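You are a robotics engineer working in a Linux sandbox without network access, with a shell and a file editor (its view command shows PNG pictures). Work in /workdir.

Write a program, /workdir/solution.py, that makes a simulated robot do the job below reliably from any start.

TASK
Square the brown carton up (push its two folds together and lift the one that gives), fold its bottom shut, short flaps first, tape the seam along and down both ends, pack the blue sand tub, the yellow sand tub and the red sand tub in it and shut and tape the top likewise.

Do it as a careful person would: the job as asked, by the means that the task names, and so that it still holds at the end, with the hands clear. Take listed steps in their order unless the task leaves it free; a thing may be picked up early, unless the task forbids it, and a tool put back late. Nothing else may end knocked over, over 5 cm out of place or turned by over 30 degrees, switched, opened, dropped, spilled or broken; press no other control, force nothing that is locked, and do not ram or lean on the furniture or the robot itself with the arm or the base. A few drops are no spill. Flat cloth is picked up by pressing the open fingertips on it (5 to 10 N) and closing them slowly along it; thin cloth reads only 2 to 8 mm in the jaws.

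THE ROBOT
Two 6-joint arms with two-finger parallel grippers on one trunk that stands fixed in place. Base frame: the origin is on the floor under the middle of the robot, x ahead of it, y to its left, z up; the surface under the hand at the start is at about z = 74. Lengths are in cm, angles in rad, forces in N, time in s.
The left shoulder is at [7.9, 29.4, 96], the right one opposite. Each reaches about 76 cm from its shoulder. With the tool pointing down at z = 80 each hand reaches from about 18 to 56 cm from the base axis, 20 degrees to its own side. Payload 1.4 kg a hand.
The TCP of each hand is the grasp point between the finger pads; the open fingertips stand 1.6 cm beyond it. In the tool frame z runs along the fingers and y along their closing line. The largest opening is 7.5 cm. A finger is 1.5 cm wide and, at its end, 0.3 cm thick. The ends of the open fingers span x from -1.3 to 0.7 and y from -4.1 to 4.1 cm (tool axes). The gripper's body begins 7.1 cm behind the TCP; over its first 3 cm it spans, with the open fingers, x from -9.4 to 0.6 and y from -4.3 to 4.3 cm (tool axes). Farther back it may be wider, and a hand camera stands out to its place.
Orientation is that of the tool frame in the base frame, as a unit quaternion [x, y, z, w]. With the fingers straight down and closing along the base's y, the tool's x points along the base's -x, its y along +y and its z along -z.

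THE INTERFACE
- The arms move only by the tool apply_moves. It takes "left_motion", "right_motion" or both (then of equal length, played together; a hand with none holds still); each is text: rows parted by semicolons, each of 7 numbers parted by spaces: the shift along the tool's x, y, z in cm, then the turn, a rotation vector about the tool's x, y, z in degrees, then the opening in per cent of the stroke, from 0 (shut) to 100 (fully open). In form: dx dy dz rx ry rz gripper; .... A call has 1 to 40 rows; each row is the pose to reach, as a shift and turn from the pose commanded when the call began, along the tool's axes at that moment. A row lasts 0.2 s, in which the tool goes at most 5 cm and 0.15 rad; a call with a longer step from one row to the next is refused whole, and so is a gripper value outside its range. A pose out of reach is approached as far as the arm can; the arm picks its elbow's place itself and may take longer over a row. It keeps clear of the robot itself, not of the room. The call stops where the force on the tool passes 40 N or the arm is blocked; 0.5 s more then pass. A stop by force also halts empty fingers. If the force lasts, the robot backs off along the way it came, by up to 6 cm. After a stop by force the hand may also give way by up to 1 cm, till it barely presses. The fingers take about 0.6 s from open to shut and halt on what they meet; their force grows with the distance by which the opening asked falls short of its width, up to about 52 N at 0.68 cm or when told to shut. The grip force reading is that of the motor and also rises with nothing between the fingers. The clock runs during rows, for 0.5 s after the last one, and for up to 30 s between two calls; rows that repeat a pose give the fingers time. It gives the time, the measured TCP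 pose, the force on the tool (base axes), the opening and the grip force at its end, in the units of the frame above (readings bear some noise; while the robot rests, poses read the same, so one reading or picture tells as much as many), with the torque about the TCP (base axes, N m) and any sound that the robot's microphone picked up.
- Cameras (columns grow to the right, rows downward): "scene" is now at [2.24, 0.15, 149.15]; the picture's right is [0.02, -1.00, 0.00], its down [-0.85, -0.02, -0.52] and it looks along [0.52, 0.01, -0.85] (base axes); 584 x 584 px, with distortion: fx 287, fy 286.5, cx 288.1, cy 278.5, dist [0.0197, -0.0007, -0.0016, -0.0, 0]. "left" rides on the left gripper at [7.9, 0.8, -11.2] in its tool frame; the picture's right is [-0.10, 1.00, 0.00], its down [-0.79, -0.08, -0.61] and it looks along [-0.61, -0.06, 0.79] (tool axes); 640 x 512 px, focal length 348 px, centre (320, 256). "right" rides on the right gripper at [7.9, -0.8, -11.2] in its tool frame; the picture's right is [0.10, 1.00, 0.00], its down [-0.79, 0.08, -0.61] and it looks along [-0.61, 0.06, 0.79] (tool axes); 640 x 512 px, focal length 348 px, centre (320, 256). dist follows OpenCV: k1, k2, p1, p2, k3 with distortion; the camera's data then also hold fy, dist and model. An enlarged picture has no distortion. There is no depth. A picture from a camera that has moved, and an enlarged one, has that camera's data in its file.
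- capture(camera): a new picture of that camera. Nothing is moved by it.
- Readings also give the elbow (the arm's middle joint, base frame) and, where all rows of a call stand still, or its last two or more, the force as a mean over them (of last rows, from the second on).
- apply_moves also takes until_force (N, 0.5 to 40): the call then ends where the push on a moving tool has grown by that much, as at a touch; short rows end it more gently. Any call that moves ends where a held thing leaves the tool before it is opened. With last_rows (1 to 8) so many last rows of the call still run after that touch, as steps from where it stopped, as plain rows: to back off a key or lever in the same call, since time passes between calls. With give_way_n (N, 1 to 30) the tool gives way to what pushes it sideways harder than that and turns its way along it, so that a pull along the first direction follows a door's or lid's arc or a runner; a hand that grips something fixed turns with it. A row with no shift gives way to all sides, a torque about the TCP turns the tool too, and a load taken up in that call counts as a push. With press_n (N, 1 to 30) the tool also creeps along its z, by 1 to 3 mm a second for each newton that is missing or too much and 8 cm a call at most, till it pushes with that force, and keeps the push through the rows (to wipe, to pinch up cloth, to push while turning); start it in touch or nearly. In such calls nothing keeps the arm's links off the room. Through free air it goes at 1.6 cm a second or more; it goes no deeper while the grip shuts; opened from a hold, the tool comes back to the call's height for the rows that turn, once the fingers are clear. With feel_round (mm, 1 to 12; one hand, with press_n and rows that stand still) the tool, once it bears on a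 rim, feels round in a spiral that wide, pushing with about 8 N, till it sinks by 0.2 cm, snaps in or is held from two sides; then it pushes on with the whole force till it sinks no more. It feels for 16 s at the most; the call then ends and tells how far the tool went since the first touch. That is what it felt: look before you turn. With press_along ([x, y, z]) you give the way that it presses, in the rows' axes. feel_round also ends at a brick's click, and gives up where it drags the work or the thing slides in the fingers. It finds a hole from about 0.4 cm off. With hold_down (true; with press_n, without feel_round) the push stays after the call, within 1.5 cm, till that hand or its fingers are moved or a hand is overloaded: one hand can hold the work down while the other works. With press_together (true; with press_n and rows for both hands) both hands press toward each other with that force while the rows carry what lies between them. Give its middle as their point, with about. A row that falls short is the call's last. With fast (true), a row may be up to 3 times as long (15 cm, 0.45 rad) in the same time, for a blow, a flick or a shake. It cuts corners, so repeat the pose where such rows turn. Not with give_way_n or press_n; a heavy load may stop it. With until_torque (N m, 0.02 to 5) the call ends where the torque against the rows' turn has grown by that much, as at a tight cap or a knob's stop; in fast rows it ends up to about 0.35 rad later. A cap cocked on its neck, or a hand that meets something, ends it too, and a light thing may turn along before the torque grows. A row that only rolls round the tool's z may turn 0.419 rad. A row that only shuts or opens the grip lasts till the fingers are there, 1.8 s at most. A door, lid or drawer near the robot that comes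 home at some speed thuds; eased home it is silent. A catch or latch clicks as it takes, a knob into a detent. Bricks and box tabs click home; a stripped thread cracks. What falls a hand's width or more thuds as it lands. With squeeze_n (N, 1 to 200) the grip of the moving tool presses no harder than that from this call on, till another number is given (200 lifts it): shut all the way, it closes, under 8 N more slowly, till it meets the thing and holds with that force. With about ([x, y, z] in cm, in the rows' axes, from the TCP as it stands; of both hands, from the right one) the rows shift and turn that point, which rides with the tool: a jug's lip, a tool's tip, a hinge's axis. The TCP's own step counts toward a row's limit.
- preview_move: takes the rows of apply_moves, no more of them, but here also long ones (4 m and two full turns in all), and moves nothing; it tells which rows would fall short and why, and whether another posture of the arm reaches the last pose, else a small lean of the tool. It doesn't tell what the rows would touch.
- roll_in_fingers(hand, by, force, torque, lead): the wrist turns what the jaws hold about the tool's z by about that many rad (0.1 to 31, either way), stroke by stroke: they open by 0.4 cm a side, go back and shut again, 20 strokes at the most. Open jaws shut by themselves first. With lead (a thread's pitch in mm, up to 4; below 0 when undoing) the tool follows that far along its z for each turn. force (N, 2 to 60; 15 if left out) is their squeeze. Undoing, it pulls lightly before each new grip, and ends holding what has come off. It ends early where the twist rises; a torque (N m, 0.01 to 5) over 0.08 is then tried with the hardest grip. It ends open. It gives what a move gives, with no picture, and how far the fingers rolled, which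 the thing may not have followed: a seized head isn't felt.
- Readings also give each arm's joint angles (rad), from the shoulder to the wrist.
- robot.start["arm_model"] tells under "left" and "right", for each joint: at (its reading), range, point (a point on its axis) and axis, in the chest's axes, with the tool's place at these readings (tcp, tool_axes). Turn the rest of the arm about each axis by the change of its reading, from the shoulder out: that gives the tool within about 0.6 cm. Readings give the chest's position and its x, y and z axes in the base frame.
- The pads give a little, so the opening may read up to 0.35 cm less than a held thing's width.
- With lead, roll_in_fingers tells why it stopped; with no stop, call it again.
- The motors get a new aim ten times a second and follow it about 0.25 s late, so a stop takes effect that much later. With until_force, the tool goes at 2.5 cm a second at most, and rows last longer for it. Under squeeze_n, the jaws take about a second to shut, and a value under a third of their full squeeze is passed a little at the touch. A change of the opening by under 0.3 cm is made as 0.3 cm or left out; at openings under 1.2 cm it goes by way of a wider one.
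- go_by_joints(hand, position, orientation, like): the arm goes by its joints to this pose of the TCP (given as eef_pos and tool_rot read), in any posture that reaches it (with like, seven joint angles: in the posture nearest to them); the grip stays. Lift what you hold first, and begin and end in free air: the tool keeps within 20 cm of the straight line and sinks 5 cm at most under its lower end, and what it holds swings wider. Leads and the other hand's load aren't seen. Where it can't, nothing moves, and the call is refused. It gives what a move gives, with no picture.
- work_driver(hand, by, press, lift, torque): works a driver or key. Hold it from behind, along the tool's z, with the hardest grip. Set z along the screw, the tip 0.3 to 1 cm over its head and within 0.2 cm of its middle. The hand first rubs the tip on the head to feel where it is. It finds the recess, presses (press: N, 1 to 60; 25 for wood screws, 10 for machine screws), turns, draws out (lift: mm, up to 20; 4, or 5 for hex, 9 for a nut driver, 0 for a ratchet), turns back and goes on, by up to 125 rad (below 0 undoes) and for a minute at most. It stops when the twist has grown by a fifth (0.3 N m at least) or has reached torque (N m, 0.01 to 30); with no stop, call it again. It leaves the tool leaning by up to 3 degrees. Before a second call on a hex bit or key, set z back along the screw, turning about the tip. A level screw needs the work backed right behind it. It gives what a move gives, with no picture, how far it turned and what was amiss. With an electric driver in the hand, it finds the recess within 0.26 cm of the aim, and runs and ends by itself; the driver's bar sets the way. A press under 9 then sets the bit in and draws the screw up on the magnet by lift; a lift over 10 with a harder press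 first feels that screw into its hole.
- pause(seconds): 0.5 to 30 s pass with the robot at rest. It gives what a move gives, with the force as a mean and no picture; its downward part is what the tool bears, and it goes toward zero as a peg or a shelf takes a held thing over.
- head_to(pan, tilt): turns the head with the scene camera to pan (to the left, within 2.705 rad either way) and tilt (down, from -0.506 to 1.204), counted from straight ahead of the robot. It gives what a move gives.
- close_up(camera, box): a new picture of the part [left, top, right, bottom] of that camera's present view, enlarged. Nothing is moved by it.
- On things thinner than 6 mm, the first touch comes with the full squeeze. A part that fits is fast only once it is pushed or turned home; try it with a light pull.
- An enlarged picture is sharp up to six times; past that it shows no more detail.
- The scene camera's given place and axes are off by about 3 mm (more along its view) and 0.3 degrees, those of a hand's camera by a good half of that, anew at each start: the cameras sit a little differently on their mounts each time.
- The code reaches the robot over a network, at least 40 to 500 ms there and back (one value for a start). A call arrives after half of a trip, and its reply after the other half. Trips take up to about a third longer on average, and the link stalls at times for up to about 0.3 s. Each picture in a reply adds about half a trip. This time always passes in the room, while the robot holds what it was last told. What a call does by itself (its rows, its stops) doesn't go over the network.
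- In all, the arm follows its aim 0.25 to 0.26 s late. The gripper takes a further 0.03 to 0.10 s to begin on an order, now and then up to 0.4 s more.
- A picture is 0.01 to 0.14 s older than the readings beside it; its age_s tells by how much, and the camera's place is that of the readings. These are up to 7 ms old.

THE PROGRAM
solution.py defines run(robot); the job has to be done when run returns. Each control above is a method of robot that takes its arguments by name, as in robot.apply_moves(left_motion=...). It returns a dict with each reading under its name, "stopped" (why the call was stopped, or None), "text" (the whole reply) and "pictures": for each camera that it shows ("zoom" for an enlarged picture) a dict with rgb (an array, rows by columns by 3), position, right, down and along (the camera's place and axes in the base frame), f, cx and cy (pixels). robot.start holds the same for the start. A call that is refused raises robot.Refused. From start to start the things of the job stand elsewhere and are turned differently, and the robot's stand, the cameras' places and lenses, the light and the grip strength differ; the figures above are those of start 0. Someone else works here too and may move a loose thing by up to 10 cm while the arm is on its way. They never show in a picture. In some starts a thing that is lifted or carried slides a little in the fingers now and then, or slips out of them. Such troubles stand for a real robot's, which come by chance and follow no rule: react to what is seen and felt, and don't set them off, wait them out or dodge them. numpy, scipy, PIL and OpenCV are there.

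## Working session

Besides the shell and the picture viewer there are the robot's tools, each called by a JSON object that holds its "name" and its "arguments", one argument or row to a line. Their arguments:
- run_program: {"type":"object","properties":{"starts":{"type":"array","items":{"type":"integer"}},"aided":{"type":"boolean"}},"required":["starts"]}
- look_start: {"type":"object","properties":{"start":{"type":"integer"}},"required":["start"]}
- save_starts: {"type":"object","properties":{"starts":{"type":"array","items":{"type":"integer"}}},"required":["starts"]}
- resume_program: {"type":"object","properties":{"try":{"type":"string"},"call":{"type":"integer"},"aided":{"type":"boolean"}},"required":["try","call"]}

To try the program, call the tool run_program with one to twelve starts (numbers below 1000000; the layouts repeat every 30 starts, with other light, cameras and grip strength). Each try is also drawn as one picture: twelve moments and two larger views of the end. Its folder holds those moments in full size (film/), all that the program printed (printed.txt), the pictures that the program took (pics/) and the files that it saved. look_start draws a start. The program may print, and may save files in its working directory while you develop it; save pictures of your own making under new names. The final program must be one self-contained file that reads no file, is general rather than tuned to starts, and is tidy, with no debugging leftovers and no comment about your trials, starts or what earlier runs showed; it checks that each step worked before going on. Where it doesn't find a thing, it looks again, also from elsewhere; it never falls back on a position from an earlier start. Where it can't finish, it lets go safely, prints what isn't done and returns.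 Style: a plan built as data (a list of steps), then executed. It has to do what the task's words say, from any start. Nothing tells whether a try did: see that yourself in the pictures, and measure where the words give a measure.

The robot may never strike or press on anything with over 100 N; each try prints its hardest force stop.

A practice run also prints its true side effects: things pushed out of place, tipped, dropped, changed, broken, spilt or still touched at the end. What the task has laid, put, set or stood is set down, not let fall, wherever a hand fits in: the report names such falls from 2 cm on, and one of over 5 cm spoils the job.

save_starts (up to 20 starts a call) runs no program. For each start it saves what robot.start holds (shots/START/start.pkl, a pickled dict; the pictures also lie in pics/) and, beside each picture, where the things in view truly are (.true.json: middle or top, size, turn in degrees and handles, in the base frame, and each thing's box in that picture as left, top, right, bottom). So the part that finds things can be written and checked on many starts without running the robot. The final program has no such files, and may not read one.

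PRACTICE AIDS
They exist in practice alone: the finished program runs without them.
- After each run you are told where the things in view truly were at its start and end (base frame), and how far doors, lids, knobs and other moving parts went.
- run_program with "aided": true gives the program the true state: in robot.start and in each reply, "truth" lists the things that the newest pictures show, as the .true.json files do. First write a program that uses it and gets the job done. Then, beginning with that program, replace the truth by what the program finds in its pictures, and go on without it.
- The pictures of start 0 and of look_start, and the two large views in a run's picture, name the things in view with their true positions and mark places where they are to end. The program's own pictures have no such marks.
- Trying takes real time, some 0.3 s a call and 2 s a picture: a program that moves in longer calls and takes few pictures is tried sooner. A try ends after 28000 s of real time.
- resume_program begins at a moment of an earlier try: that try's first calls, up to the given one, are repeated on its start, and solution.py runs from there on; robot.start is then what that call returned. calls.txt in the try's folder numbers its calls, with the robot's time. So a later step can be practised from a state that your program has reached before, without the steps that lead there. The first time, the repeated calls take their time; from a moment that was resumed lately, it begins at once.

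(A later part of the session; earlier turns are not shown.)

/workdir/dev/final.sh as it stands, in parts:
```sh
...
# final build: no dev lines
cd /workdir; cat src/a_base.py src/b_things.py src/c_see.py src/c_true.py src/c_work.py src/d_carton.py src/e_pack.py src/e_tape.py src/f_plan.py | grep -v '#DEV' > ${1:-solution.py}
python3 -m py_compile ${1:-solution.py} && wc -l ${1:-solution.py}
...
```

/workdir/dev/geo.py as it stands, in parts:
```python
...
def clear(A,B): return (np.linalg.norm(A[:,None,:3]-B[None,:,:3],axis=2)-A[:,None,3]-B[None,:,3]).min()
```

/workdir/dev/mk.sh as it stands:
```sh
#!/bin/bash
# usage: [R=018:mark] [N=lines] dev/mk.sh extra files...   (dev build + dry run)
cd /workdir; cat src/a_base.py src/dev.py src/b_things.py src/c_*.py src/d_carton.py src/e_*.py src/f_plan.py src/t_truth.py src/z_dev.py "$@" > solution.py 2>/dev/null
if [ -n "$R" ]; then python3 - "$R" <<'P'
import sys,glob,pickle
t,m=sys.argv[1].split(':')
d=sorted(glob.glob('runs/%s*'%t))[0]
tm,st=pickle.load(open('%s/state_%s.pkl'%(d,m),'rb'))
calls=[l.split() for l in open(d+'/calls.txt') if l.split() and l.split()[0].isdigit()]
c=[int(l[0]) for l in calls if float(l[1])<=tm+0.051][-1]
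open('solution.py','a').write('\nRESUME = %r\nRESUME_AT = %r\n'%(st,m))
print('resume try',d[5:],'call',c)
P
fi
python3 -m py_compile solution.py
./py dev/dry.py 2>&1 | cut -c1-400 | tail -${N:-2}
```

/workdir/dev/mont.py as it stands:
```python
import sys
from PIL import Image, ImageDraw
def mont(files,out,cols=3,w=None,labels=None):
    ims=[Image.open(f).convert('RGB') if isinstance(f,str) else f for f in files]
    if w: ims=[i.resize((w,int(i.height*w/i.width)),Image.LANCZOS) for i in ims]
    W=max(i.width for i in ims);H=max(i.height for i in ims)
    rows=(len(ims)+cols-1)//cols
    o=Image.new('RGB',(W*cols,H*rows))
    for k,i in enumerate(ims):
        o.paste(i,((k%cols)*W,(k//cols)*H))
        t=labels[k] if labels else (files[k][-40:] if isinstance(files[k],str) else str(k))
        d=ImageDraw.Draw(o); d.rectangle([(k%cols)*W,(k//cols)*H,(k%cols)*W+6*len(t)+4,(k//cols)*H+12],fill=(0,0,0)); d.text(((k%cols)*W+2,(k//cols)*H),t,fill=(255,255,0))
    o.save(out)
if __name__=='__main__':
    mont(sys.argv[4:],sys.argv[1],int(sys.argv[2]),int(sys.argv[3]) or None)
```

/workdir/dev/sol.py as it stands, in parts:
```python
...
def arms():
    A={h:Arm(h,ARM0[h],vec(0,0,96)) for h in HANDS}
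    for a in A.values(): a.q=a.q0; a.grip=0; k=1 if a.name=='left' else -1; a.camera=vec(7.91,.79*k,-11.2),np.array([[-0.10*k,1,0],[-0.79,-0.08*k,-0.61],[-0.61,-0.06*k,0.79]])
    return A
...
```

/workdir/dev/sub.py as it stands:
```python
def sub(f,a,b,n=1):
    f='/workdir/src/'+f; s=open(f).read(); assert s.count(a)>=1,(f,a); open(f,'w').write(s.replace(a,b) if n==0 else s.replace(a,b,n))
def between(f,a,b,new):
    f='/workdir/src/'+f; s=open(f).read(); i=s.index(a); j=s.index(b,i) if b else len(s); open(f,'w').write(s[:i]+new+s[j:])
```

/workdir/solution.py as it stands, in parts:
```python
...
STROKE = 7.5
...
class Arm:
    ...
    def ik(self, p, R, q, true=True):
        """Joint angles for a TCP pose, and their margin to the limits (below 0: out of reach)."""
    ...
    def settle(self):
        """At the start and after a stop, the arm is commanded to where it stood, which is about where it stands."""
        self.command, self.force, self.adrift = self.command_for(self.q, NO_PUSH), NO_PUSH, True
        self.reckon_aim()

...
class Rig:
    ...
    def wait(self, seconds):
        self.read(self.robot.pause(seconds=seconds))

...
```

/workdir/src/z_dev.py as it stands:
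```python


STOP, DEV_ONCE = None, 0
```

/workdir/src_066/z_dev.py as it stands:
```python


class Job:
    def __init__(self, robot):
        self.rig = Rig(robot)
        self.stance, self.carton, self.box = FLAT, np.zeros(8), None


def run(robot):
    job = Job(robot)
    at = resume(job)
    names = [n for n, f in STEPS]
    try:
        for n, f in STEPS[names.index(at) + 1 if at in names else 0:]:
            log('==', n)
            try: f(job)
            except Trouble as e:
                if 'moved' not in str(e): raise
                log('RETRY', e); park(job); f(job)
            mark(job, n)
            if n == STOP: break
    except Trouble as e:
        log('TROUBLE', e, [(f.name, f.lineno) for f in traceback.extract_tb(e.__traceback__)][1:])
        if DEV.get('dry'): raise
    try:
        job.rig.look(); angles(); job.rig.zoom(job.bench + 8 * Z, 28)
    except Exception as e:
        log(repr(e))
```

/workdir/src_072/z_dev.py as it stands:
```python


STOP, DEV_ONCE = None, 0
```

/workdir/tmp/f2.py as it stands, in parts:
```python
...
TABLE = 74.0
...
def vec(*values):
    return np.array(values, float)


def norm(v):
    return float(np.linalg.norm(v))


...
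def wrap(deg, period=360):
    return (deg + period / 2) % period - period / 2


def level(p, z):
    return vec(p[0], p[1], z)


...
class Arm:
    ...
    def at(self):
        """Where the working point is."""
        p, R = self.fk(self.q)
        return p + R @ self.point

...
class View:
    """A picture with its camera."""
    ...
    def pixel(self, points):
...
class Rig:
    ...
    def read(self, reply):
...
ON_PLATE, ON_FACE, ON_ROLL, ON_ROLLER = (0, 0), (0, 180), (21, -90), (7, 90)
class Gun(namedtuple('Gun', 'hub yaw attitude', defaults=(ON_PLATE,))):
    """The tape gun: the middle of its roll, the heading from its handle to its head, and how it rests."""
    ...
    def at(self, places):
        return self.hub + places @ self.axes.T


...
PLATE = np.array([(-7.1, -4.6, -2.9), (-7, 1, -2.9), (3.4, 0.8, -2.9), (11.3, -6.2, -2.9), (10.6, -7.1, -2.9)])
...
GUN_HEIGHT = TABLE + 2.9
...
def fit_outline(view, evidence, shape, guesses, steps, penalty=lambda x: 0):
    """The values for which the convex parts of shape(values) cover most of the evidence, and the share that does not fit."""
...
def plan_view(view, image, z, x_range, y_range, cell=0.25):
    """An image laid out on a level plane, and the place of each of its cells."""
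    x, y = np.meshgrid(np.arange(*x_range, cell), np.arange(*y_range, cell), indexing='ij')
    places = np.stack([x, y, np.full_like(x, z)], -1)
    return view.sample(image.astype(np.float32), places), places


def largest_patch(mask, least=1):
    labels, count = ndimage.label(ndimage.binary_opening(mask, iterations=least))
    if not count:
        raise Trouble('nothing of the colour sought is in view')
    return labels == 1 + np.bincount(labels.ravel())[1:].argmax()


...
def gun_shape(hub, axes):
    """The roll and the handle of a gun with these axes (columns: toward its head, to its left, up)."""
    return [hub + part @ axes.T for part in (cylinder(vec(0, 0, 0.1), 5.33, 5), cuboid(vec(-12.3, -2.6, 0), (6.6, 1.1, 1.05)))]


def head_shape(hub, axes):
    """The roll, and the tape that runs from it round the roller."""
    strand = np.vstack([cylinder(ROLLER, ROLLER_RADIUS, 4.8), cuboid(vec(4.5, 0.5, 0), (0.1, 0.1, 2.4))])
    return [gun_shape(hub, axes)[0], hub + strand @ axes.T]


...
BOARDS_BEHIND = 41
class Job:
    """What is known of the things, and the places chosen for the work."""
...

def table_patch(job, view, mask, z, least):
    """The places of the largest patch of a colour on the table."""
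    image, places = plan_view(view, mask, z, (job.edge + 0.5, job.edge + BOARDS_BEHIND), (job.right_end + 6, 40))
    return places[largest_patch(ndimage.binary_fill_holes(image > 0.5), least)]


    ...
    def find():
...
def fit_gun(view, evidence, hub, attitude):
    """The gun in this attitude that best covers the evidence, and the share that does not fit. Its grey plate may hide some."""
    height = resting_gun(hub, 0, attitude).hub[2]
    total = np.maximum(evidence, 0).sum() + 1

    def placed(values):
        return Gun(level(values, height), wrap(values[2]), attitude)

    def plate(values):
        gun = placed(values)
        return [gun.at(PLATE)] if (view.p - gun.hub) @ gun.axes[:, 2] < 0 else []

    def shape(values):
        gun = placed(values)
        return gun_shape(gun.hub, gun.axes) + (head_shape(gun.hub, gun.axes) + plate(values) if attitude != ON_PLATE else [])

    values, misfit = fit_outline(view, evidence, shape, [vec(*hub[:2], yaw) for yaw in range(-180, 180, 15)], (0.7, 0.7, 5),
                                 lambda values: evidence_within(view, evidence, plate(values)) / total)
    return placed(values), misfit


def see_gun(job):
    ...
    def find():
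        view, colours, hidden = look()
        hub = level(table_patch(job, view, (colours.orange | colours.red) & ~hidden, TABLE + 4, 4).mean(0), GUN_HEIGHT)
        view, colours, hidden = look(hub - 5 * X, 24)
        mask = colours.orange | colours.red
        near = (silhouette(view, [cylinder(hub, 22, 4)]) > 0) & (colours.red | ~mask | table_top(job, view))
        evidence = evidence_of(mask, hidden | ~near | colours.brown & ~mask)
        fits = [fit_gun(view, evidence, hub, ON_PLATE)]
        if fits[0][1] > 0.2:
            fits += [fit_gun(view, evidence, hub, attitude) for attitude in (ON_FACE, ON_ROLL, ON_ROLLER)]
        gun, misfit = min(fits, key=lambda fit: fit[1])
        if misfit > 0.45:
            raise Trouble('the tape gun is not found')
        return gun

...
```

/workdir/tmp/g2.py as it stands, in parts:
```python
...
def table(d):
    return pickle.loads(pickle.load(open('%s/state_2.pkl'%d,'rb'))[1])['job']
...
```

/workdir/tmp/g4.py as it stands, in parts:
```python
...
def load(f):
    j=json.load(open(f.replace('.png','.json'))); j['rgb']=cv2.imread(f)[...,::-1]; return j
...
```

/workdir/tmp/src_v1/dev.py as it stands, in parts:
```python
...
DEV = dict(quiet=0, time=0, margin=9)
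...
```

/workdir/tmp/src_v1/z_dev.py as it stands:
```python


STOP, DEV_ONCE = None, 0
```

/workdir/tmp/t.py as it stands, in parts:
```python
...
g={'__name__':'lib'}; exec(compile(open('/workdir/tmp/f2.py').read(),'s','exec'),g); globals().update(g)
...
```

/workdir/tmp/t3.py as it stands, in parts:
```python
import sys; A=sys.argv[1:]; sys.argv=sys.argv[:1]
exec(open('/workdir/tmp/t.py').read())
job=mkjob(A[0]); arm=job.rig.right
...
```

```bash
cd /workdir && cat > tmp/x3.py <<'E'
STOP, DEV_ONCE = 12, 4
_resume = resume
def resume(job):
    k = _resume(job)
    if DEV.get('dry'): return 99
    rig = job.rig
    for arm in rig.arms.values():
        arm.grip = arm.width / STROKE * 100
        arm.q = arm.ik(*arm.command, arm.q, true=False)[0]
    rig.wait(0.5)
    for arm in rig.arms.values():
        arm.settle()
    return 10
E
R=105_start137:11 dev/mk.sh tmp/x3.py; grep -n "def resume" -A3 solution.py | head -20
```

```text
resume try 105_start137 call 249
The carton is packed and taped.
DRY OK arms gap 99.0 time 0 cpu 0.0
631:def resume(job):
632-    if 'RESUME' not in globals():
633-        return 0
634-    def rich(x):
--
2478:def resume(job):
2479-    k = _resume(job)
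2480-    if DEV.get('dry'): return 99
2481-    rig = job.rig
```

View /workdir/runs/108_start137/pics/320_zoom.png

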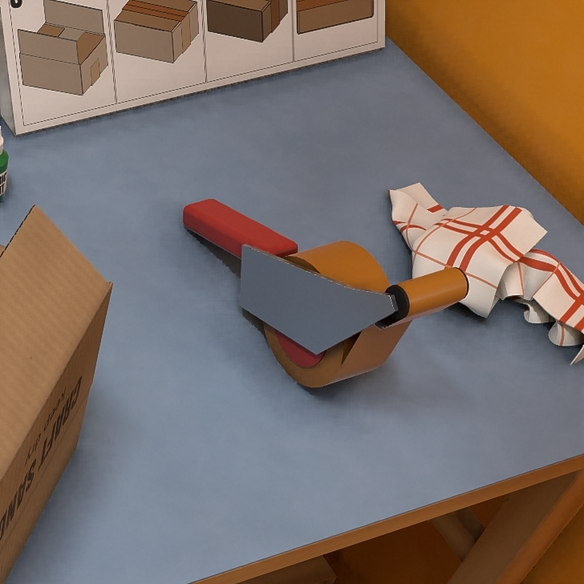

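{"name": "resume_program", "arguments": {
  "try": "104_start137",
  "call": 272,
  "aided": true
}}

```text
start 137: the program ran to its end; ended at 648 s after 111 calls; force stops 0; side effects: none; picture: runs/109_start137/film.png
truly, at the start (base frame, cm): brown carton middle [54.2, -23.5, 74.2], turned -105.0 degrees; blue sand tub middle [49.8, 7.0, 76.5], turned -88.0 degrees; brown carton inside top [49.9, -22.3, 81.8], turned -105.0 degrees; yellow sand tub middle [55.7, -0.9, 76.5], turned -51.0 degrees; red sand tub middle [58.8, 8.5, 76.5], turned -81.0 degrees; order tray middle [55.2, 4.0, 74.6], turned -69.0 degrees; brown carton left bottom flap middle [47.0, -17.9, 74.8], turned to 0.0 degrees (shut 90.0, open 0.0); brown carton front bottom flap middle [45.7, -21.2, 74.2], turned to 0.0 degrees (shut 90.0, open 0.0); brown carton back bottom flap middle [41.7, -35.6, 75.1], turned to 0.0 degrees (shut 90.0, open 0.0); brown carton left wall middle [55.2, -20.1, 74.8], turned to 2.0 degrees (shut 90.0, open 0.0); folded yellow t-shirt middle [56.8, 30.8, 77.1], turned -89.0 degrees; folded yellow t-shirt middle [57.9, 30.1, 75.0], turned -91.0 degrees; brown carton back wall middle [50.3, -38.0, 75.1], turned to 178.0 degrees (shut 90.0, open 0.0); brown carton left top flap middle [63.3, -22.3, 74.8], turned to 0.0 degrees (shut 90.0, open 0.0); brown carton front top flap middle [62.8, -25.8, 74.2], turned to 0.0 degrees (shut 90.0, open 0.0)
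truly, at the end (base frame, cm): brown carton middle [45.5, -29.1, 86.6], turned -47.0 degrees; blue sand tub middle [49.8, 7.0, 76.5], turned -88.0 degrees; yellow sand tub middle [55.8, -0.2, 76.5], turned -54.0 degrees; red sand tub middle [58.8, 8.5, 76.5], turned -81.0 degrees; brown carton front bottom flap middle [47.7, -27.1, 94.0], turned to 52.3 degrees (shut 90.0, open 0.0); brown carton front top flap middle [45.5, -29.1, 77.8], turned to 1.1 degrees (shut 90.0, open 0.0); brown carton left bottom flap middle [46.1, -18.6, 91.5], turned to 87.6 degrees (shut 90.0, open 0.0); brown carton right bottom flap middle [56.2, -29.4, 91.3], turned to 90.6 degrees (shut 90.0, open 0.0); folded yellow t-shirt middle [56.8, 30.8, 77.1], turned -89.0 degrees; red tape gun middle [58.4, -59.1, 78.9], turned -179.0 degrees; brown carton left wall middle [43.5, -15.8, 86.6], turned to 89.3 degrees (shut 90.0, open 0.0); folded yellow t-shirt middle [57.9, 30.1, 75.0], turned -91.0 degrees; brown carton right wall middle [58.8, -32.2, 86.6], turned to 89.3 degrees (shut 90.0, open 0.0)
truly, parts that move: brown carton left bottom flap turns from 90 (shut) to 0 (open) degrees: 0 at the start, 0 to 87.6 on the way, 87.6 at the end; brown carton front bottom flap turns from 90 (shut) to 0 (open) degrees: 0 at the start, 0 to 52.3 on the way, 52.3 at the end; brown carton back bottom flap turns from 90 (shut) to 0 (open) degrees: 0 at the start, 0 to 52.4 on the way, 52.4 at the end; brown carton left wall turns from 90 (shut) to 0 (open) degrees: 2 at the start, 2 to 89.3 on the way, 89.3 at the end; brown carton back wall turns from 90 (shut) to 0 (open) degrees: 178 at the start, 178 to 178 on the way, 178 at the end; brown carton left top flap turns from 90 (shut) to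 0 (open) degrees: 0 at the start, 0 to 0 on the way, 0 at the end; brown carton front top flap turns from 90 (shut) to 0 (open) degrees: 0 at the start, 0 to 1.1 on the way, 1.1 at the end; brown carton right bottom flap turns from 90 (shut) to 0 (open) degrees: 90.6 at the start, 90.6 to 90.6 on the way, 90.6 at the end
Trouble with "lay the gun ready for the bottom": the tape gun is not found.
Cannot check "lay the gun ready for the bottom": the tape gun is not found.
Trouble with "lay the gun ready for the bottom": the tape gun is not found.
Cannot check "lay the gun ready for the bottom": the tape gun is not found.
Trouble with "lay the gun ready for the bottom": the tape gun is not found.
Cannot check "lay the gun ready for the bottom": the tape gun is not found.
Trouble with "lay the gun ready for the bottom": the tape gun is not found.
Cannot check "lay the gun ready for the bottom": the tape gun is not found.
```

```bash
cd /workdir && head -40 runs/109_start137/log.txt | cut -c1-200; ls runs/109_start137/*.jpg | head -20; ./py dev/mont.py tmp/m.png 2 584 $(ls runs/109_start137/gun*.jpg | sort -t_ -k3 | head -4)
```

```text
== 10 lay the gun ready for the bottom
   GUN (0, 0) (65.8 -58.2 45.3) misfit 1.36
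   GUN (0, 180) (71.6 -63.3 33.5) misfit 1.07
   GUN (21, -90) (70.7 -59.7 140.8) misfit 1.40
   GUN (7, 90) (57.6 -60.3 -0.2) misfit 1.44
   SEARCH (-0.35, 0.95) the tape gun is not found
   GUN (0, 0) (61.6 6.1 -168.4) misfit 4.23
   GUN (0, 180) (63.8 6.3 -187.8) misfit 2.65
   GUN (21, -90) (59.8 8.3 -167.3) misfit 2.19
   GUN (7, 90) (59.3 8.3 13.5) misfit 3.18
   SEARCH (-0.65, 0.85) the tape gun is not found
   GUN (0, 0) (66.2 -58.6 43.3) misfit 1.30
   GUN (0, 180) (69.9 -54.2 -46.2) misfit 1.36
   GUN (21, -90) (70.8 -59.6 139.1) misfit 1.36
   GUN (7, 90) (79.0 -67.2 137.1) misfit 1.53
   SEARCH (0.0, 0.85) the tape gun is not found
TROUBLE the tape gun is not found [('move_gun', 2081), ('gun_lies_at', 2042), ('see_gun', 1198), ('search', 1063), ('search', 1059), ('find', 1195)]
   BENT
   ANG Bbf=52 fbf=52 ftf=1 lbf=88 lw=89 rbf=91 rw=89 [45.5, -29.1, 86.6] -47.0 90
t584 l (22.0 42.0 97.0) e(-0.0 0.0 -0.0) w3.0 r (19.8 -49.6 97.0) e(0.0 0.0 -0.0) w0.0 
   GUN (0, 0) (62.2 6.4 189.9) misfit 4.37
   GUN (0, 180) (61.5 5.2 168.9) misfit 2.84
   GUN (21, -90) (59.8 8.3 -169.3) misfit 2.23
   GUN (7, 90) (60.3 8.5 11.5) misfit 3.24
   SEARCH (-0.35, 0.95) the tape gun is not found
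   GUN (0, 0) (61.7 6.3 -167.8) misfit 4.25
   GUN (0, 180) (63.7 6.2 -188.0) misfit 2.66
   GUN (21, -90) (59.6 8.2 -167.7) misfit 2.20
   GUN (7, 90) (59.3 8.3 13.6) misfit 3.19
   SEARCH (-0.65, 0.85) the tape gun is not found
   GUN (0, 0) (66.1 -58.6 43.5) misfit 1.31
   GUN (0, 180) (62.2 -57.3 79.0) misfit 1.35
   GUN (21, -90) (70.8 -59.7 139.5) misfit 1.36
   GUN (7, 90) (70.4 -59.7 -42.2) misfit 1.61
   SEARCH (0.0, 0.85) the tape gun is not found
TROUBLE the tape gun is not found [('gun_lies_at', 2042), ('see_gun', 1198), ('search', 1063), ('search', 1059), ('find', 1195)]
   BENT
   ANG Bbf=52 fbf=52 ftf=1 lbf=88 lw=89 rbf=91 rw=89 [45.5, -29.1, 86.6] -47.0 90
FAILED 10 lay the gun ready for the bottom
== 10 lay the gun ready for the bottom
runs/109_start137/gun-90_0573.jpg
runs/109_start137/gun-90_0576.jpg
runs/109_start137/gun-90_0579.jpg
runs/109_start137/gun-90_0583.jpg
runs/109_start137/gun-90_0586.jpg
runs/109_start137/gun-90_0589.jpg
runs/109_start137/gun-90_0592.jpg
runs/109_start137/gun-90_0595.jpg
runs/109_start137/gun-90_0598.jpg
runs/109_start137/gun-90_0602.jpg
runs/109_start137/gun-90_0605.jpg
runs/109_start137/gun-90_0608.jpg
runs/109_start137/gun-90_0610.jpg
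runs/109_start137/gun-90_0613.jpg
runs/109_start137/gun-90_0616.jpg
runs/109_start137/gun-90_0620.jpg
runs/109_start137/gun-90_0623.jpg
runs/109_start137/gun-90_0626.jpg
runs/109_start137/gun-90_0629.jpg
runs/109_start137/gun-90_0632.jpg
```

View /workdir/tmp/m.png

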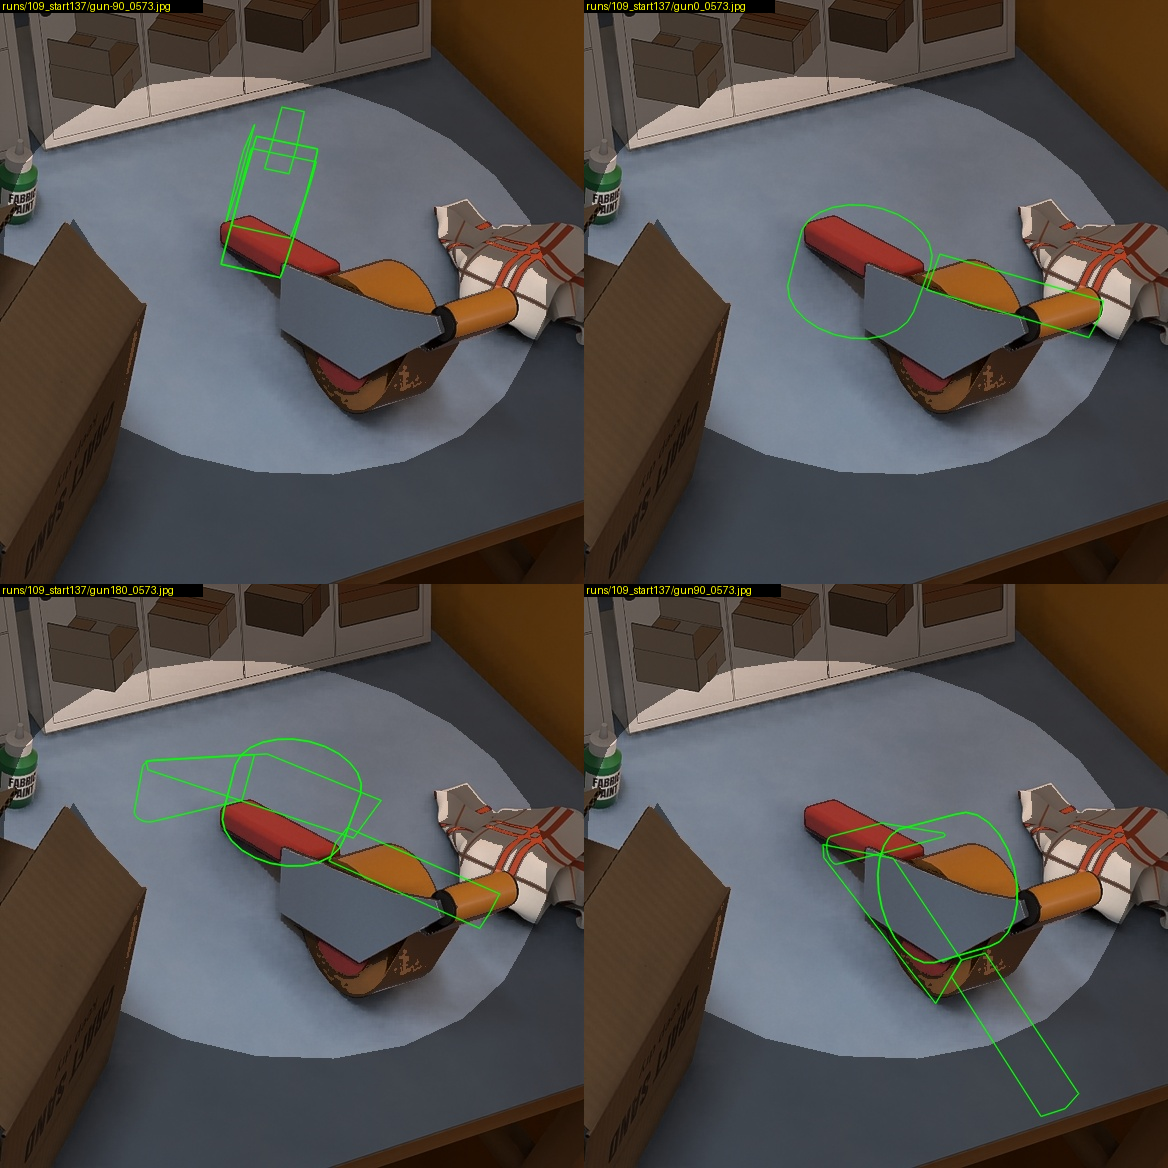

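```bash
cd /workdir && cat > tmp/e.py <<'E'
from sub import *
sub('c_work.py', '''        hub = level(table_patch(job, view, (colours.orange | colours.red) & ~hidden, TABLE + 4, 4).mean(0), GUN_HEIGHT)
''', '''        tape, places = table_plan(job, view, colours.orange & ~hidden, TABLE + 4)
        density = ndimage.gaussian_filter(1.0 * ndimage.binary_opening(tape > 0.5, iterations=3), 16)
        hub = level(places[np.unravel_index(density.argmax(), density.shape)], GUN_HEIGHT)
''')
sub('c_work.py', '''def table_patch(job, view, mask, z, least):
    """The places of the largest patch of a colour on the table."""
    image, places = plan_view(view, mask, z, (job.edge + 0.5, job.edge + BOARDS_BEHIND), (job.right_end + 6, 40))
''', '''def table_plan(job, view, mask, z):
    return plan_view(view, mask, z, (job.edge + 0.5, job.edge + BOARDS_BEHIND), (job.right_end + 6, 40))


def table_patch(job, view, mask, z, least):
    """The places of the largest patch of a colour on the table."""
    image, places = table_plan(job, view, mask, z)
''')
sub('c_work.py', '''    values, misfit = fit_outline(view, evidence, shape, [vec(*hub[:2], yaw) for yaw in range(-180, 180, 15)], (0.7, 0.7, 5),
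''', '''    guesses = [level(hub + shift, yaw) for shift in (0 * X, 3 * X, -3 * X, 3 * Y, -3 * Y) for yaw in range(-180, 180, 15)]
    values, misfit = fit_outline(view, evidence, shape, guesses, (0.7, 0.7, 5),
''')
E
PYTHONPATH=dev ./py tmp/e.py && dev/final.sh tmp/f2.py; ls runs/109_start137/pics | head -40 | tr '\n' ' '; cat runs/109_start137/pics/$(ls runs/109_start137/pics | grep zoom.json | head -1); ls runs/105_start137/pics | head -30 | tr '\n' ' '; cat dev/off.py | head -40
```

```text
2246 tmp/f2.py
unused top: []
unused methods: []
unused attrs: ['__doc__']
undefined: []
longest 137 over 140: 0
319_scene.json 319_scene.png 321_scene.json 321_scene.png 322_zoom.json 322_zoom.png 324_scene.json 324_scene.png 325_scene.json 325_scene.png 326_zoom.json 326_zoom.png 328_scene.json 328_scene.png 329_scene.json 329_scene.png 330_zoom.json 330_zoom.png 332_scene.json 332_scene.png 333_zoom.json 333_zoom.png 335_scene.json 335_scene.png 336_zoom.json 336_zoom.png 338_scene.json 338_scene.png 339_scene.json 339_scene.png 340_zoom.json 340_zoom.png 342_scene.json 342_scene.png 343_scene.json 343_scene.png 344_zoom.json 344_zoom.png 346_scene.json 346_scene.png {"position": [2.22, -2.5, 149.64], "right": [-0.3443, -0.9389, 0.0], "down": [-0.7633, 0.28, -0.5822], "along": [0.5466, -0.2005, -0.8131], "f": 1264.1, "cx": -92.8, "cy": 533.8, "age_s": 0.105}000_left.json 000_left.png 000_right.json 000_right.png 000_scene.json 000_scene.png 008_scene.json 008_scene.png 009_scene.json 009_scene.png 010_scene.json 010_scene.png 011_scene.json 011_scene.png 012_scene.json 012_scene.png 013_zoom.json 013_zoom.png 014_scene.json 014_scene.png 015_scene.json 015_scene.png 016_scene.json 016_scene.png 017_scene.json 017_scene.png 018_zoom.json 018_zoom.png 022_zoom.json 022_zoom.png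 import sys,json,pickle
sys.path.insert(0,'/workdir/dev')
from lib import *
from mont import mont
np.set_printoptions(precision=2,suppress=True,linewidth=200)
ST=pickle.load(open('/workdir/shots/0/start.pkl','rb'))
KIN={h:Kin(ST['arm_model'][h],np.array(ST['chest position'])) for h in HANDS}
Q0={h:KIN[h].at for h in HANDS}
def load(path):
    d=json.load(open(path[:-4]+'.json')); d['rgb']=np.array(Image.open(path).convert('RGB')); return Cam(d)
def plan(c,x0,x1,y0,y1,z,res=0.05,grid=True):
    xs=np.arange(x1,x0,-res); ys=np.arange(y1,y0,-res)
    P=np.stack(np.broadcast_arrays(xs[:,None],ys[None,:],z),-1).astype(float)
    im=c.sample(P).copy()
    if grid:
        for x in range(int(np.ceil(x0)),int(x1)+1):
            for y in range(int(np.ceil(y0)),int(y1)+1):
                cv2.circle(im,(int((y1-y)/res),int((x1-x)/res)),2 if x%5==0 and y%5==0 else 0,(0,255,0),-1)
            if x%5==0: cv2.putText(im,str(x),(0,int((x1-x)/res)),0,0.4,(255,255,0))
        for y in range(int(np.ceil(y0)),int(y1)+1):
            if y%5==0: cv2.putText(im,str(y),(int((y1-y)/res),10),0,0.4,(255,255,0))
    return Image.fromarray(im)
```

```bash
cd /workdir && ls -d runs/09[5-9]* runs/10[0-2]* runs/105* | tr '\n' ' '; ls runs/101_*/gun*.jpg | head; sed -n 8,24p runs/105_start137/calls.txt; grep -n "GUN\|SEEN red tape" runs/105_start137/log.txt | head
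```

```text
runs/095_start13 runs/095_start16 runs/095_start18 runs/095_start19 runs/095_start21 runs/095_start24 runs/095_start26 runs/095_start3 runs/096_start28 runs/096_start29 runs/096_start30 runs/096_start32 runs/096_start35 runs/096_start37 runs/096_start38 runs/096_start41 runs/096_start44 runs/096_start47 runs/096_start49 runs/096_start53 runs/097_start31 runs/097_start33 runs/097_start34 runs/097_start36 runs/097_start39 runs/097_start40 runs/097_start42 runs/097_start43 runs/097_start45 runs/097_start46 runs/097_start48 runs/097_start50 runs/098_start40 runs/099_start40 runs/100_start51 runs/100_start52 runs/100_start54 runs/100_start55 runs/100_start56 runs/100_start57 runs/100_start58 runs/100_start59 runs/100_start62 runs/100_start65 runs/100_start66 runs/100_start68 runs/101_start57 runs/101_start60 runs/101_start61 runs/101_start63 runs/101_start64 runs/101_start66 runs/101_start67 runs/101_start69 runs/101_start70 runs/101_start71 runs/101_start72 runs/101_start73 runs/102_start66 runs/105_start137 runs/105_start138 runs/101_start57/gun_0015.jpg
runs/101_start57/gun_0468.jpg
runs/101_start57/gun_0495.jpg
runs/101_start57/gun_0528.jpg
runs/101_start57/gun_1111.jpg
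runs/101_start57/gun_1147.jpg
runs/101_start57/gun_1256.jpg
runs/101_start57/gun_1282.jpg
runs/101_start60/gun_0012.jpg
runs/101_start60/gun_0487.jpg
8 14.7 s capture
9 14.8 s capture
10 15.0 s capture
11 15.1 s close_up
12 15.3 s capture
13 15.5 s capture
14 15.6 s capture
15 15.8 s capture
16 15.9 s close_up
17 24.4 s apply_moves
18 25.5 s pause
19 25.6 s close_up
20 29.0 s apply_moves
21 30.1 s pause
22 30.2 s close_up
23 34.2 s apply_moves
24 35.3 s pause
7:   GUN 74.4 -52.3 yaw 6.0 misfit 0.05
8:   SEEN red tape gun  (70.8 -53.7) 
214:   GUN 74.5 -52.4 yaw 5.8 misfit 0.05
215:   SEEN red tape gun  (70.9 -53.7) 
229:   GUN 54.4 -47.4 yaw 51.2 misfit 0.25
230:   SEEN red tape gun  (52.8 -50.9) err (0.1 -0.5) 1.2
231:   GUN 54.4 -47.4 yaw 51.1 misfit 0.25
232:   SEEN red tape gun  (52.8 -50.9) err (0.1 -0.5) 1.1
258:   GUN 54.4 -47.4 yaw 51.1 misfit 0.21
259:   SEEN red tape gun  (52.8 -50.9) err (0.1 -0.5) 1.1
```

```bash
cd /workdir && cat > tmp/t4.py <<'E'
import sys,re,os; A=sys.argv[1:]; sys.argv=sys.argv[:1]
exec(open('/workdir/tmp/t.py').read())
def rich(x):
    if isinstance(x, dict): return {k: rich(v) for k, v in x.items()}
    if isinstance(x, tuple) and len(x) == 3 and isinstance(x[0], str) and x[0] == 'NT': return g[x[1]](*[rich(v) for v in x[2]])
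    if isinstance(x, list): return [rich(v) for v in x]
    return x
def view(p):
    d=json.load(open(p+'.json')); d['rgb']=np.array(Image.open(p+'.png').convert('RGB')); return View(d)
FITS=[]
fg=g['fit_gun']
def fit_gun(v,e,hub,att):
    r=fg(v,e,hub,att); FITS.append((hub,r)); return r
g['fit_gun']=fit_gun
g['search']=lambda job,find: find()
def test(d,state,scene,zoom):
    job=Job(R)
    st=rich(pickle.loads(state)); job.__dict__.update(st['job']); job.rig.blocks=st['blocks']
    for h,a in st['arms'].items(): job.rig.arms[h].__dict__.update(a)
    job.rig.look=lambda *a:view(scene); job.rig.zoom=lambda *a:view(zoom)
    FITS.clear(); old=job.gun; t=time.time()
    try: gun=see_gun(job)
    except Trouble as e: gun=None
    return old,gun,time.time()-t
if A[0]=='fallen':
    st=pickle.load(open('runs/105_start137/state_11.pkl','rb'))[1]
    for s,z in ((321,322),(325,326),(329,330)):
        old,gun,t=test(0,st,'runs/109_start137/pics/%d_scene'%s,'runs/109_start137/pics/%d_zoom'%z)
        print(FITS[0][0],gun,[round(f[1][1],2) for f in FITS],t)
else:
  for d in sorted(sum((glob.glob('runs/%s*'%a) for a in A),[])):
    calls=[l.split() for l in open(d+'/calls.txt') if l.split() and l.split()[0].isdigit()]
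    out=[]
    for k in (0,10,23,26):
        if not os.path.exists(d+'/state_%d.pkl'%k): continue
        tm,st=pickle.load(open(d+'/state_%d.pkl'%k,'rb'))
        zs=[int(c[0]) for c in calls if float(c[1])<=tm+.051 and c[3]=='close_up']
        if not zs: continue
        z=zs[0] if k==0 else zs[-1]
        pics=sorted(glob.glob(d+'/pics/*_zoom.png'))
        # picture numbers run ahead of call numbers: take the n-th zoom
        allz=[int(c[0]) for c in calls if c[3]=='close_up']
        pics.sort(key=lambda p:int(os.path.basename(p).split('_')[0]))
        if len(pics)!=len(allz): continue
        zp=pics[allz.index(z)][:-4]; n=int(os.path.basename(zp).split('_')[0])
        sp=d+'/pics/%03d_scene'%(n-1)
        if not os.path.exists(sp+'.png'): out.append('nopic'); continue
        old,gun,t=test(d,st,sp,zp)
        out.append('%d: seed %.1f '%(k,norm(FITS[0][0]-old.hub))+('LOST' if gun is None else 'd %.1f %.0f%s'%(norm(gun.hub-old.hub),wrap(gun.yaw-old.yaw),'' if gun.attitude==ON_PLATE else ' WRONG'))+' '+'/'.join('%.2f'%f[1][1] for f in FITS))
    print(d[5:],' | '.join(out),flush=True)
E
./py tmp/t4.py fallen; (./py tmp/t4.py 096 097 105 > tmp/o1.txt 2>&1 &); ./py tmp/t4.py 100 101 > tmp/o2.txt 2>&1; sleep 15; cat tmp/o1.txt tmp/o2.txt
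```

```text
[ 58.7 -67.   76.9] None [np.float64(0.93), np.float64(0.97), np.float64(1.13), np.float64(0.93)] 1.4768834114074707
[ 58.45 -67.    76.9 ] None [np.float64(1.0), np.float64(1.0), np.float64(1.0), np.float64(1.0)] 0.9849259853363037
[ 58.7  -67.25  76.9 ] None [np.float64(0.94), np.float64(1.0), np.float64(1.16), np.float64(0.85)] 1.4867970943450928
096_start28 nopic | nopic | 26: seed 13.8 d 10.4 47 0.16
096_start29 10: seed 7.3 d 11.1 -49 0.18 | nopic | 26: seed 13.2 d 10.0 48 0.21/0.61/0.33/0.50
096_start30 10: seed 4.2 d 7.0 -61 0.11 | nopic | 26: seed 9.8 d 7.0 62 0.11
096_start32 10: seed 13.3 d 17.5 -56 0.08 | nopic | 26: seed 19.9 d 16.6 56 0.35/0.71/0.43/0.58
096_start35 10: seed 3.6 d 4.5 -2 0.04 | nopic | 26: seed 15.6 d 12.7 60 0.09
096_start37 10: seed 6.8 d 10.7 -56 0.04 | nopic | 26: seed 12.9 d 9.5 56 0.09
096_start38 10: seed 13.4 d 16.9 -52 0.09 | nopic | 26: seed 20.1 d 16.9 51 0.20
096_start41 10: seed 13.6 d 17.4 -44 0.06 | nopic | 26: seed 18.5 d 15.1 47 0.15
096_start44 10: seed 11.3 d 14.8 -43 0.11 | nopic | 26: seed 17.8 d 14.3 43 0.14
096_start47 10: seed 16.8 d 20.5 -45 0.04 | nopic | 26: seed 12.1 d 8.5 18 0.06
096_start49 10: seed 13.8 d 17.6 -40 0.05 | nopic | 26: seed 20.7 d 17.7 39 0.17
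096_start53 nopic | nopic | 26: seed 21.2 d 18.3 57 0.08
097_start31 10: seed 12.5 d 16.4 -55 0.10 | nopic | 26: seed 19.7 d 16.2 57 0.13
097_start33 10: seed 8.8 d 12.6 -53 0.08 | nopic | 26: seed 15.4 d 12.2 54 0.14
097_start34 10: seed 13.2 d 16.7 -30 0.07 | nopic | 26: seed 9.9 d 6.6 13 0.07
097_start36 10: seed 14.6 d 18.7 -49 0.11 | nopic | 26: seed 22.0 d 18.7 50 0.22/0.66/0.32/0.44
097_start39 10: seed 9.8 d 13.9 -49 0.05 | nopic | 26: seed 17.9 d 14.5 50 0.13
097_start40 10: seed 4.4 d 6.8 -65 0.12 | nopic | 26: seed 8.8 d 5.7 65 0.12
097_start42 10: seed 6.0 d 9.8 -56 0.03 | nopic | 26: seed 12.6 d 9.3 57 0.08
097_start43 10: seed 9.2 d 12.5 -44 0.13 | nopic | 26: seed 15.2 d 11.9 43 0.19
097_start45 10: seed 11.8 d 15.9 -51 0.04 | nopic | 26: seed 18.5 d 15.2 51 0.12
097_start46 10: seed 11.8 d 15.7 -48 0.04 | nopic | 26: seed 18.6 d 15.5 48 0.14
097_start48 10: seed 12.5 d 16.3 -47 0.09 | nopic | 26: seed 19.4 d 15.9 47 0.13
097_start50 10: seed 15.1 d 19.0 -39 0.05 | nopic | 26: seed 21.7 d 18.7 39 0.35/0.69/0.44/0.56
105_start137 10: seed 17.1 d 20.7 -45 0.05 | nopic | 26: seed 14.1 d 10.7 18 0.06
105_start138 10: seed 11.4 d 15.5 -47 0.09 | nopic | 26: seed 18.6 d 15.2 48 0.14
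100_start51 10: seed 7.7 d 11.6 -52 0.12 | nopic | 26: seed 14.3 d 10.9 52 0.14
100_start52 10: seed 5.8 d 9.2 -68 0.08 | nopic | 26: seed 12.4 d 9.2 68 0.22/0.58/0.37/0.51
100_start54 10: seed 14.9 d 18.7 -37 0.09 | nopic | 26: seed 21.6 d 18.2 38 0.18
100_start55 10: seed 2.3 d 4.4 -55 0.10 | nopic | 26: seed 6.6 d 3.3 55 0.11
100_start56 10: seed 9.0 d 13.1 -45 0.05 | nopic | 26: seed 16.3 d 13.0 45 0.22/0.64/0.32/0.47
100_start57 10: seed 11.2 d 14.8 -46 0.08 | nopic | 26: seed 17.0 d 14.0 46 0.17
100_start58 10: seed 7.3 d 10.9 -48 0.10 | nopic | 26: seed 13.6 d 10.2 47 0.15
100_start59 10: seed 7.3 d 10.7 -48 0.16 | nopic | 26: seed 13.1 d 9.9 46 0.17
100_start62 10: seed 13.9 d 17.8 -57 0.07 | nopic | 26: seed 20.8 d 17.7 57 0.31/0.66/0.42/0.59
100_start65 10: seed 8.0 d 11.7 -61 0.04 | nopic | 26: seed 14.0 d 10.9 60 0.09
100_start66 10: seed 16.6 d 20.7 -49 0.09 | nopic | 26: seed 24.1 d 20.7 48 0.18
100_start68 10: seed 12.4 d 16.3 -51 0.10 | nopic | 26: seed 18.9 d 15.6 50 0.26/0.67/0.35/0.51
101_start57 10: seed 11.2 d 14.8 -46 0.08 | nopic | 26: seed 17.2 d 14.3 46 0.18
101_start60 10: seed 5.5 d 8.6 -62 0.11 | nopic | 26: seed 13.7 d 10.2 62 0.11
101_start61 10: seed 12.5 d 16.5 -55 0.11 | nopic | 26: seed 19.9 d 16.5 56 0.15
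101_start63 10: seed 8.0 d 11.6 -53 0.09 | nopic | 26: seed 14.8 d 11.5 55 0.19
101_start64 10: seed 13.8 d 17.5 -30 0.07 | nopic | 26: seed 10.6 d 7.0 12 0.08
101_start66 10: seed 16.6 d 20.7 -49 0.09 | nopic | 26: seed 23.9 d 20.5 50 0.17
101_start67 10: seed 7.2 d 11.2 -57 0.04 | nopic | 26: seed 14.4 d 11.0 55 0.09
101_start69 10: seed 10.6 d 14.5 -50 0.04 | nopic | 26: seed 18.1 d 14.6 49 0.15
101_start70 10: seed 3.9 d 6.7 -65 0.11 | nopic | 26: seed 9.7 d 6.5 64 0.11
101_start71 10: seed 13.3 d 17.2 -47 0.05 | nopic | 26: seed 20.1 d 16.9 47 0.21/0.63/0.32/0.46
101_start72 10: seed 5.4 d 9.1 -56 0.03 | nopic | 26: seed 11.9 d 8.5 57 0.07
101_start73 10: seed 9.5 d 12.8 -43 0.12 | nopic | 26: seed 15.7 d 12.2 43 0.15
```

```bash
cd /workdir && cat > tmp/e.py <<'E'
from sub import *
sub('c_work.py', '''        tape, places = table_plan(job, view, colours.orange & ~hidden, TABLE + 4)
        density = ndimage.gaussian_filter(1.0 * ndimage.binary_opening(tape > 0.5, iterations=3), 16)
        hub = level(places[np.unravel_index(density.argmax(), density.shape)], GUN_HEIGHT)
''', '''        image, places = table_plan(job, view, (colours.orange | colours.red) & ~hidden, TABLE + 4)
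        pieces = ndimage.binary_opening(image > 0.5, iterations=4)
        hub = level(places[pieces & largest_patch(ndimage.binary_dilation(pieces, iterations=14))].mean(0), GUN_HEIGHT)
''')
sub('c_work.py', "for shift in (0 * X, 3 * X, -3 * X, 3 * Y, -3 * Y) for", "for shift in (0 * X, 4 * X, -4 * X, 4 * Y, -4 * Y) for")
E
PYTHONPATH=dev ./py tmp/e.py && dev/final.sh tmp/f2.py; sed -i "s/out.append('%d: seed %.1f '%(k,norm(FITS\[0\]\[0\]-old.hub))+('LOST' if gun is None else 'd %.1f %.0f%s'%(norm(gun.hub-old.hub),wrap(gun.yaw-old.yaw),/out.append('%d: '%k+('LOST' if gun is None else 'seed %.1f yaw %.0f%s'%(norm(gun.hub-FITS[0][0]),gun.yaw,/" tmp/t4.py; ./py tmp/t4.py fallen
```

```text
2246 tmp/f2.py
unused top: []
unused methods: []
unused attrs: ['__doc__']
undefined: []
longest 137 over 140: 0
[ 62.13233696 -64.12690217  76.9       ] None [np.float64(1.32), np.float64(0.97), np.float64(1.37), np.float64(1.33)] 1.5914371013641357
[ 61.74615861 -64.17193309  76.9       ] None [np.float64(1.0), np.float64(1.0), np.float64(1.0), np.float64(1.0)] 0.9879720211029053
[ 62.17724975 -64.14863498  76.9       ] None [np.float64(1.17), np.float64(1.0), np.float64(1.37), np.float64(1.33)] 1.4990015029907227
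```

```bash
cd /workdir && cat > tmp/t5.py <<'E'
import sys; sys.argv=['x','none']
exec(open('/workdir/tmp/t4.py').read())
st=pickle.load(open('runs/105_start137/state_11.pkl','rb'))[1]
EV=[]
def fit_gun(v,e,hub,att):
    EV.append((v,e,hub)); r=fg(v,e,hub,att); FITS.append((hub,r)); return r
g['fit_gun']=fit_gun
test(0,st,'runs/109_start137/pics/321_scene','runs/109_start137/pics/322_zoom')
v,e,hub=EV[0]
print(fg(v,e,vec(54.5,-59.2,76.9),ON_ROLL))
gun=Gun(vec(54.5,-59.2,79.3),181,ON_ROLL)
im=np.zeros((584,584,3),np.uint8); im[e>0]=(255,200,0); im[e==0]=(90,90,90)
im2=v.rgb.copy()
for P in gun_shape(gun.hub,gun.axes)+head_shape(gun.hub,gun.axes)+[gun.at(PLATE)]:
    for i in (im,im2): cv2.polylines(i,[cv2.convexHull(np.round(v.pixel(P)*16).astype(np.int32))],True,(0,255,0),1,cv2.LINE_AA,4)
Image.fromarray(np.hstack([im,im2])).save('tmp/m.png')
E
./py tmp/t5.py
```

```text
(Gun(hub=array([ 54.64224944, -59.60100345,  79.37278361]), yaw=np.float64(-177.65089854248663), attitude=(21, -90)), np.float64(0.2968917489051819))
```

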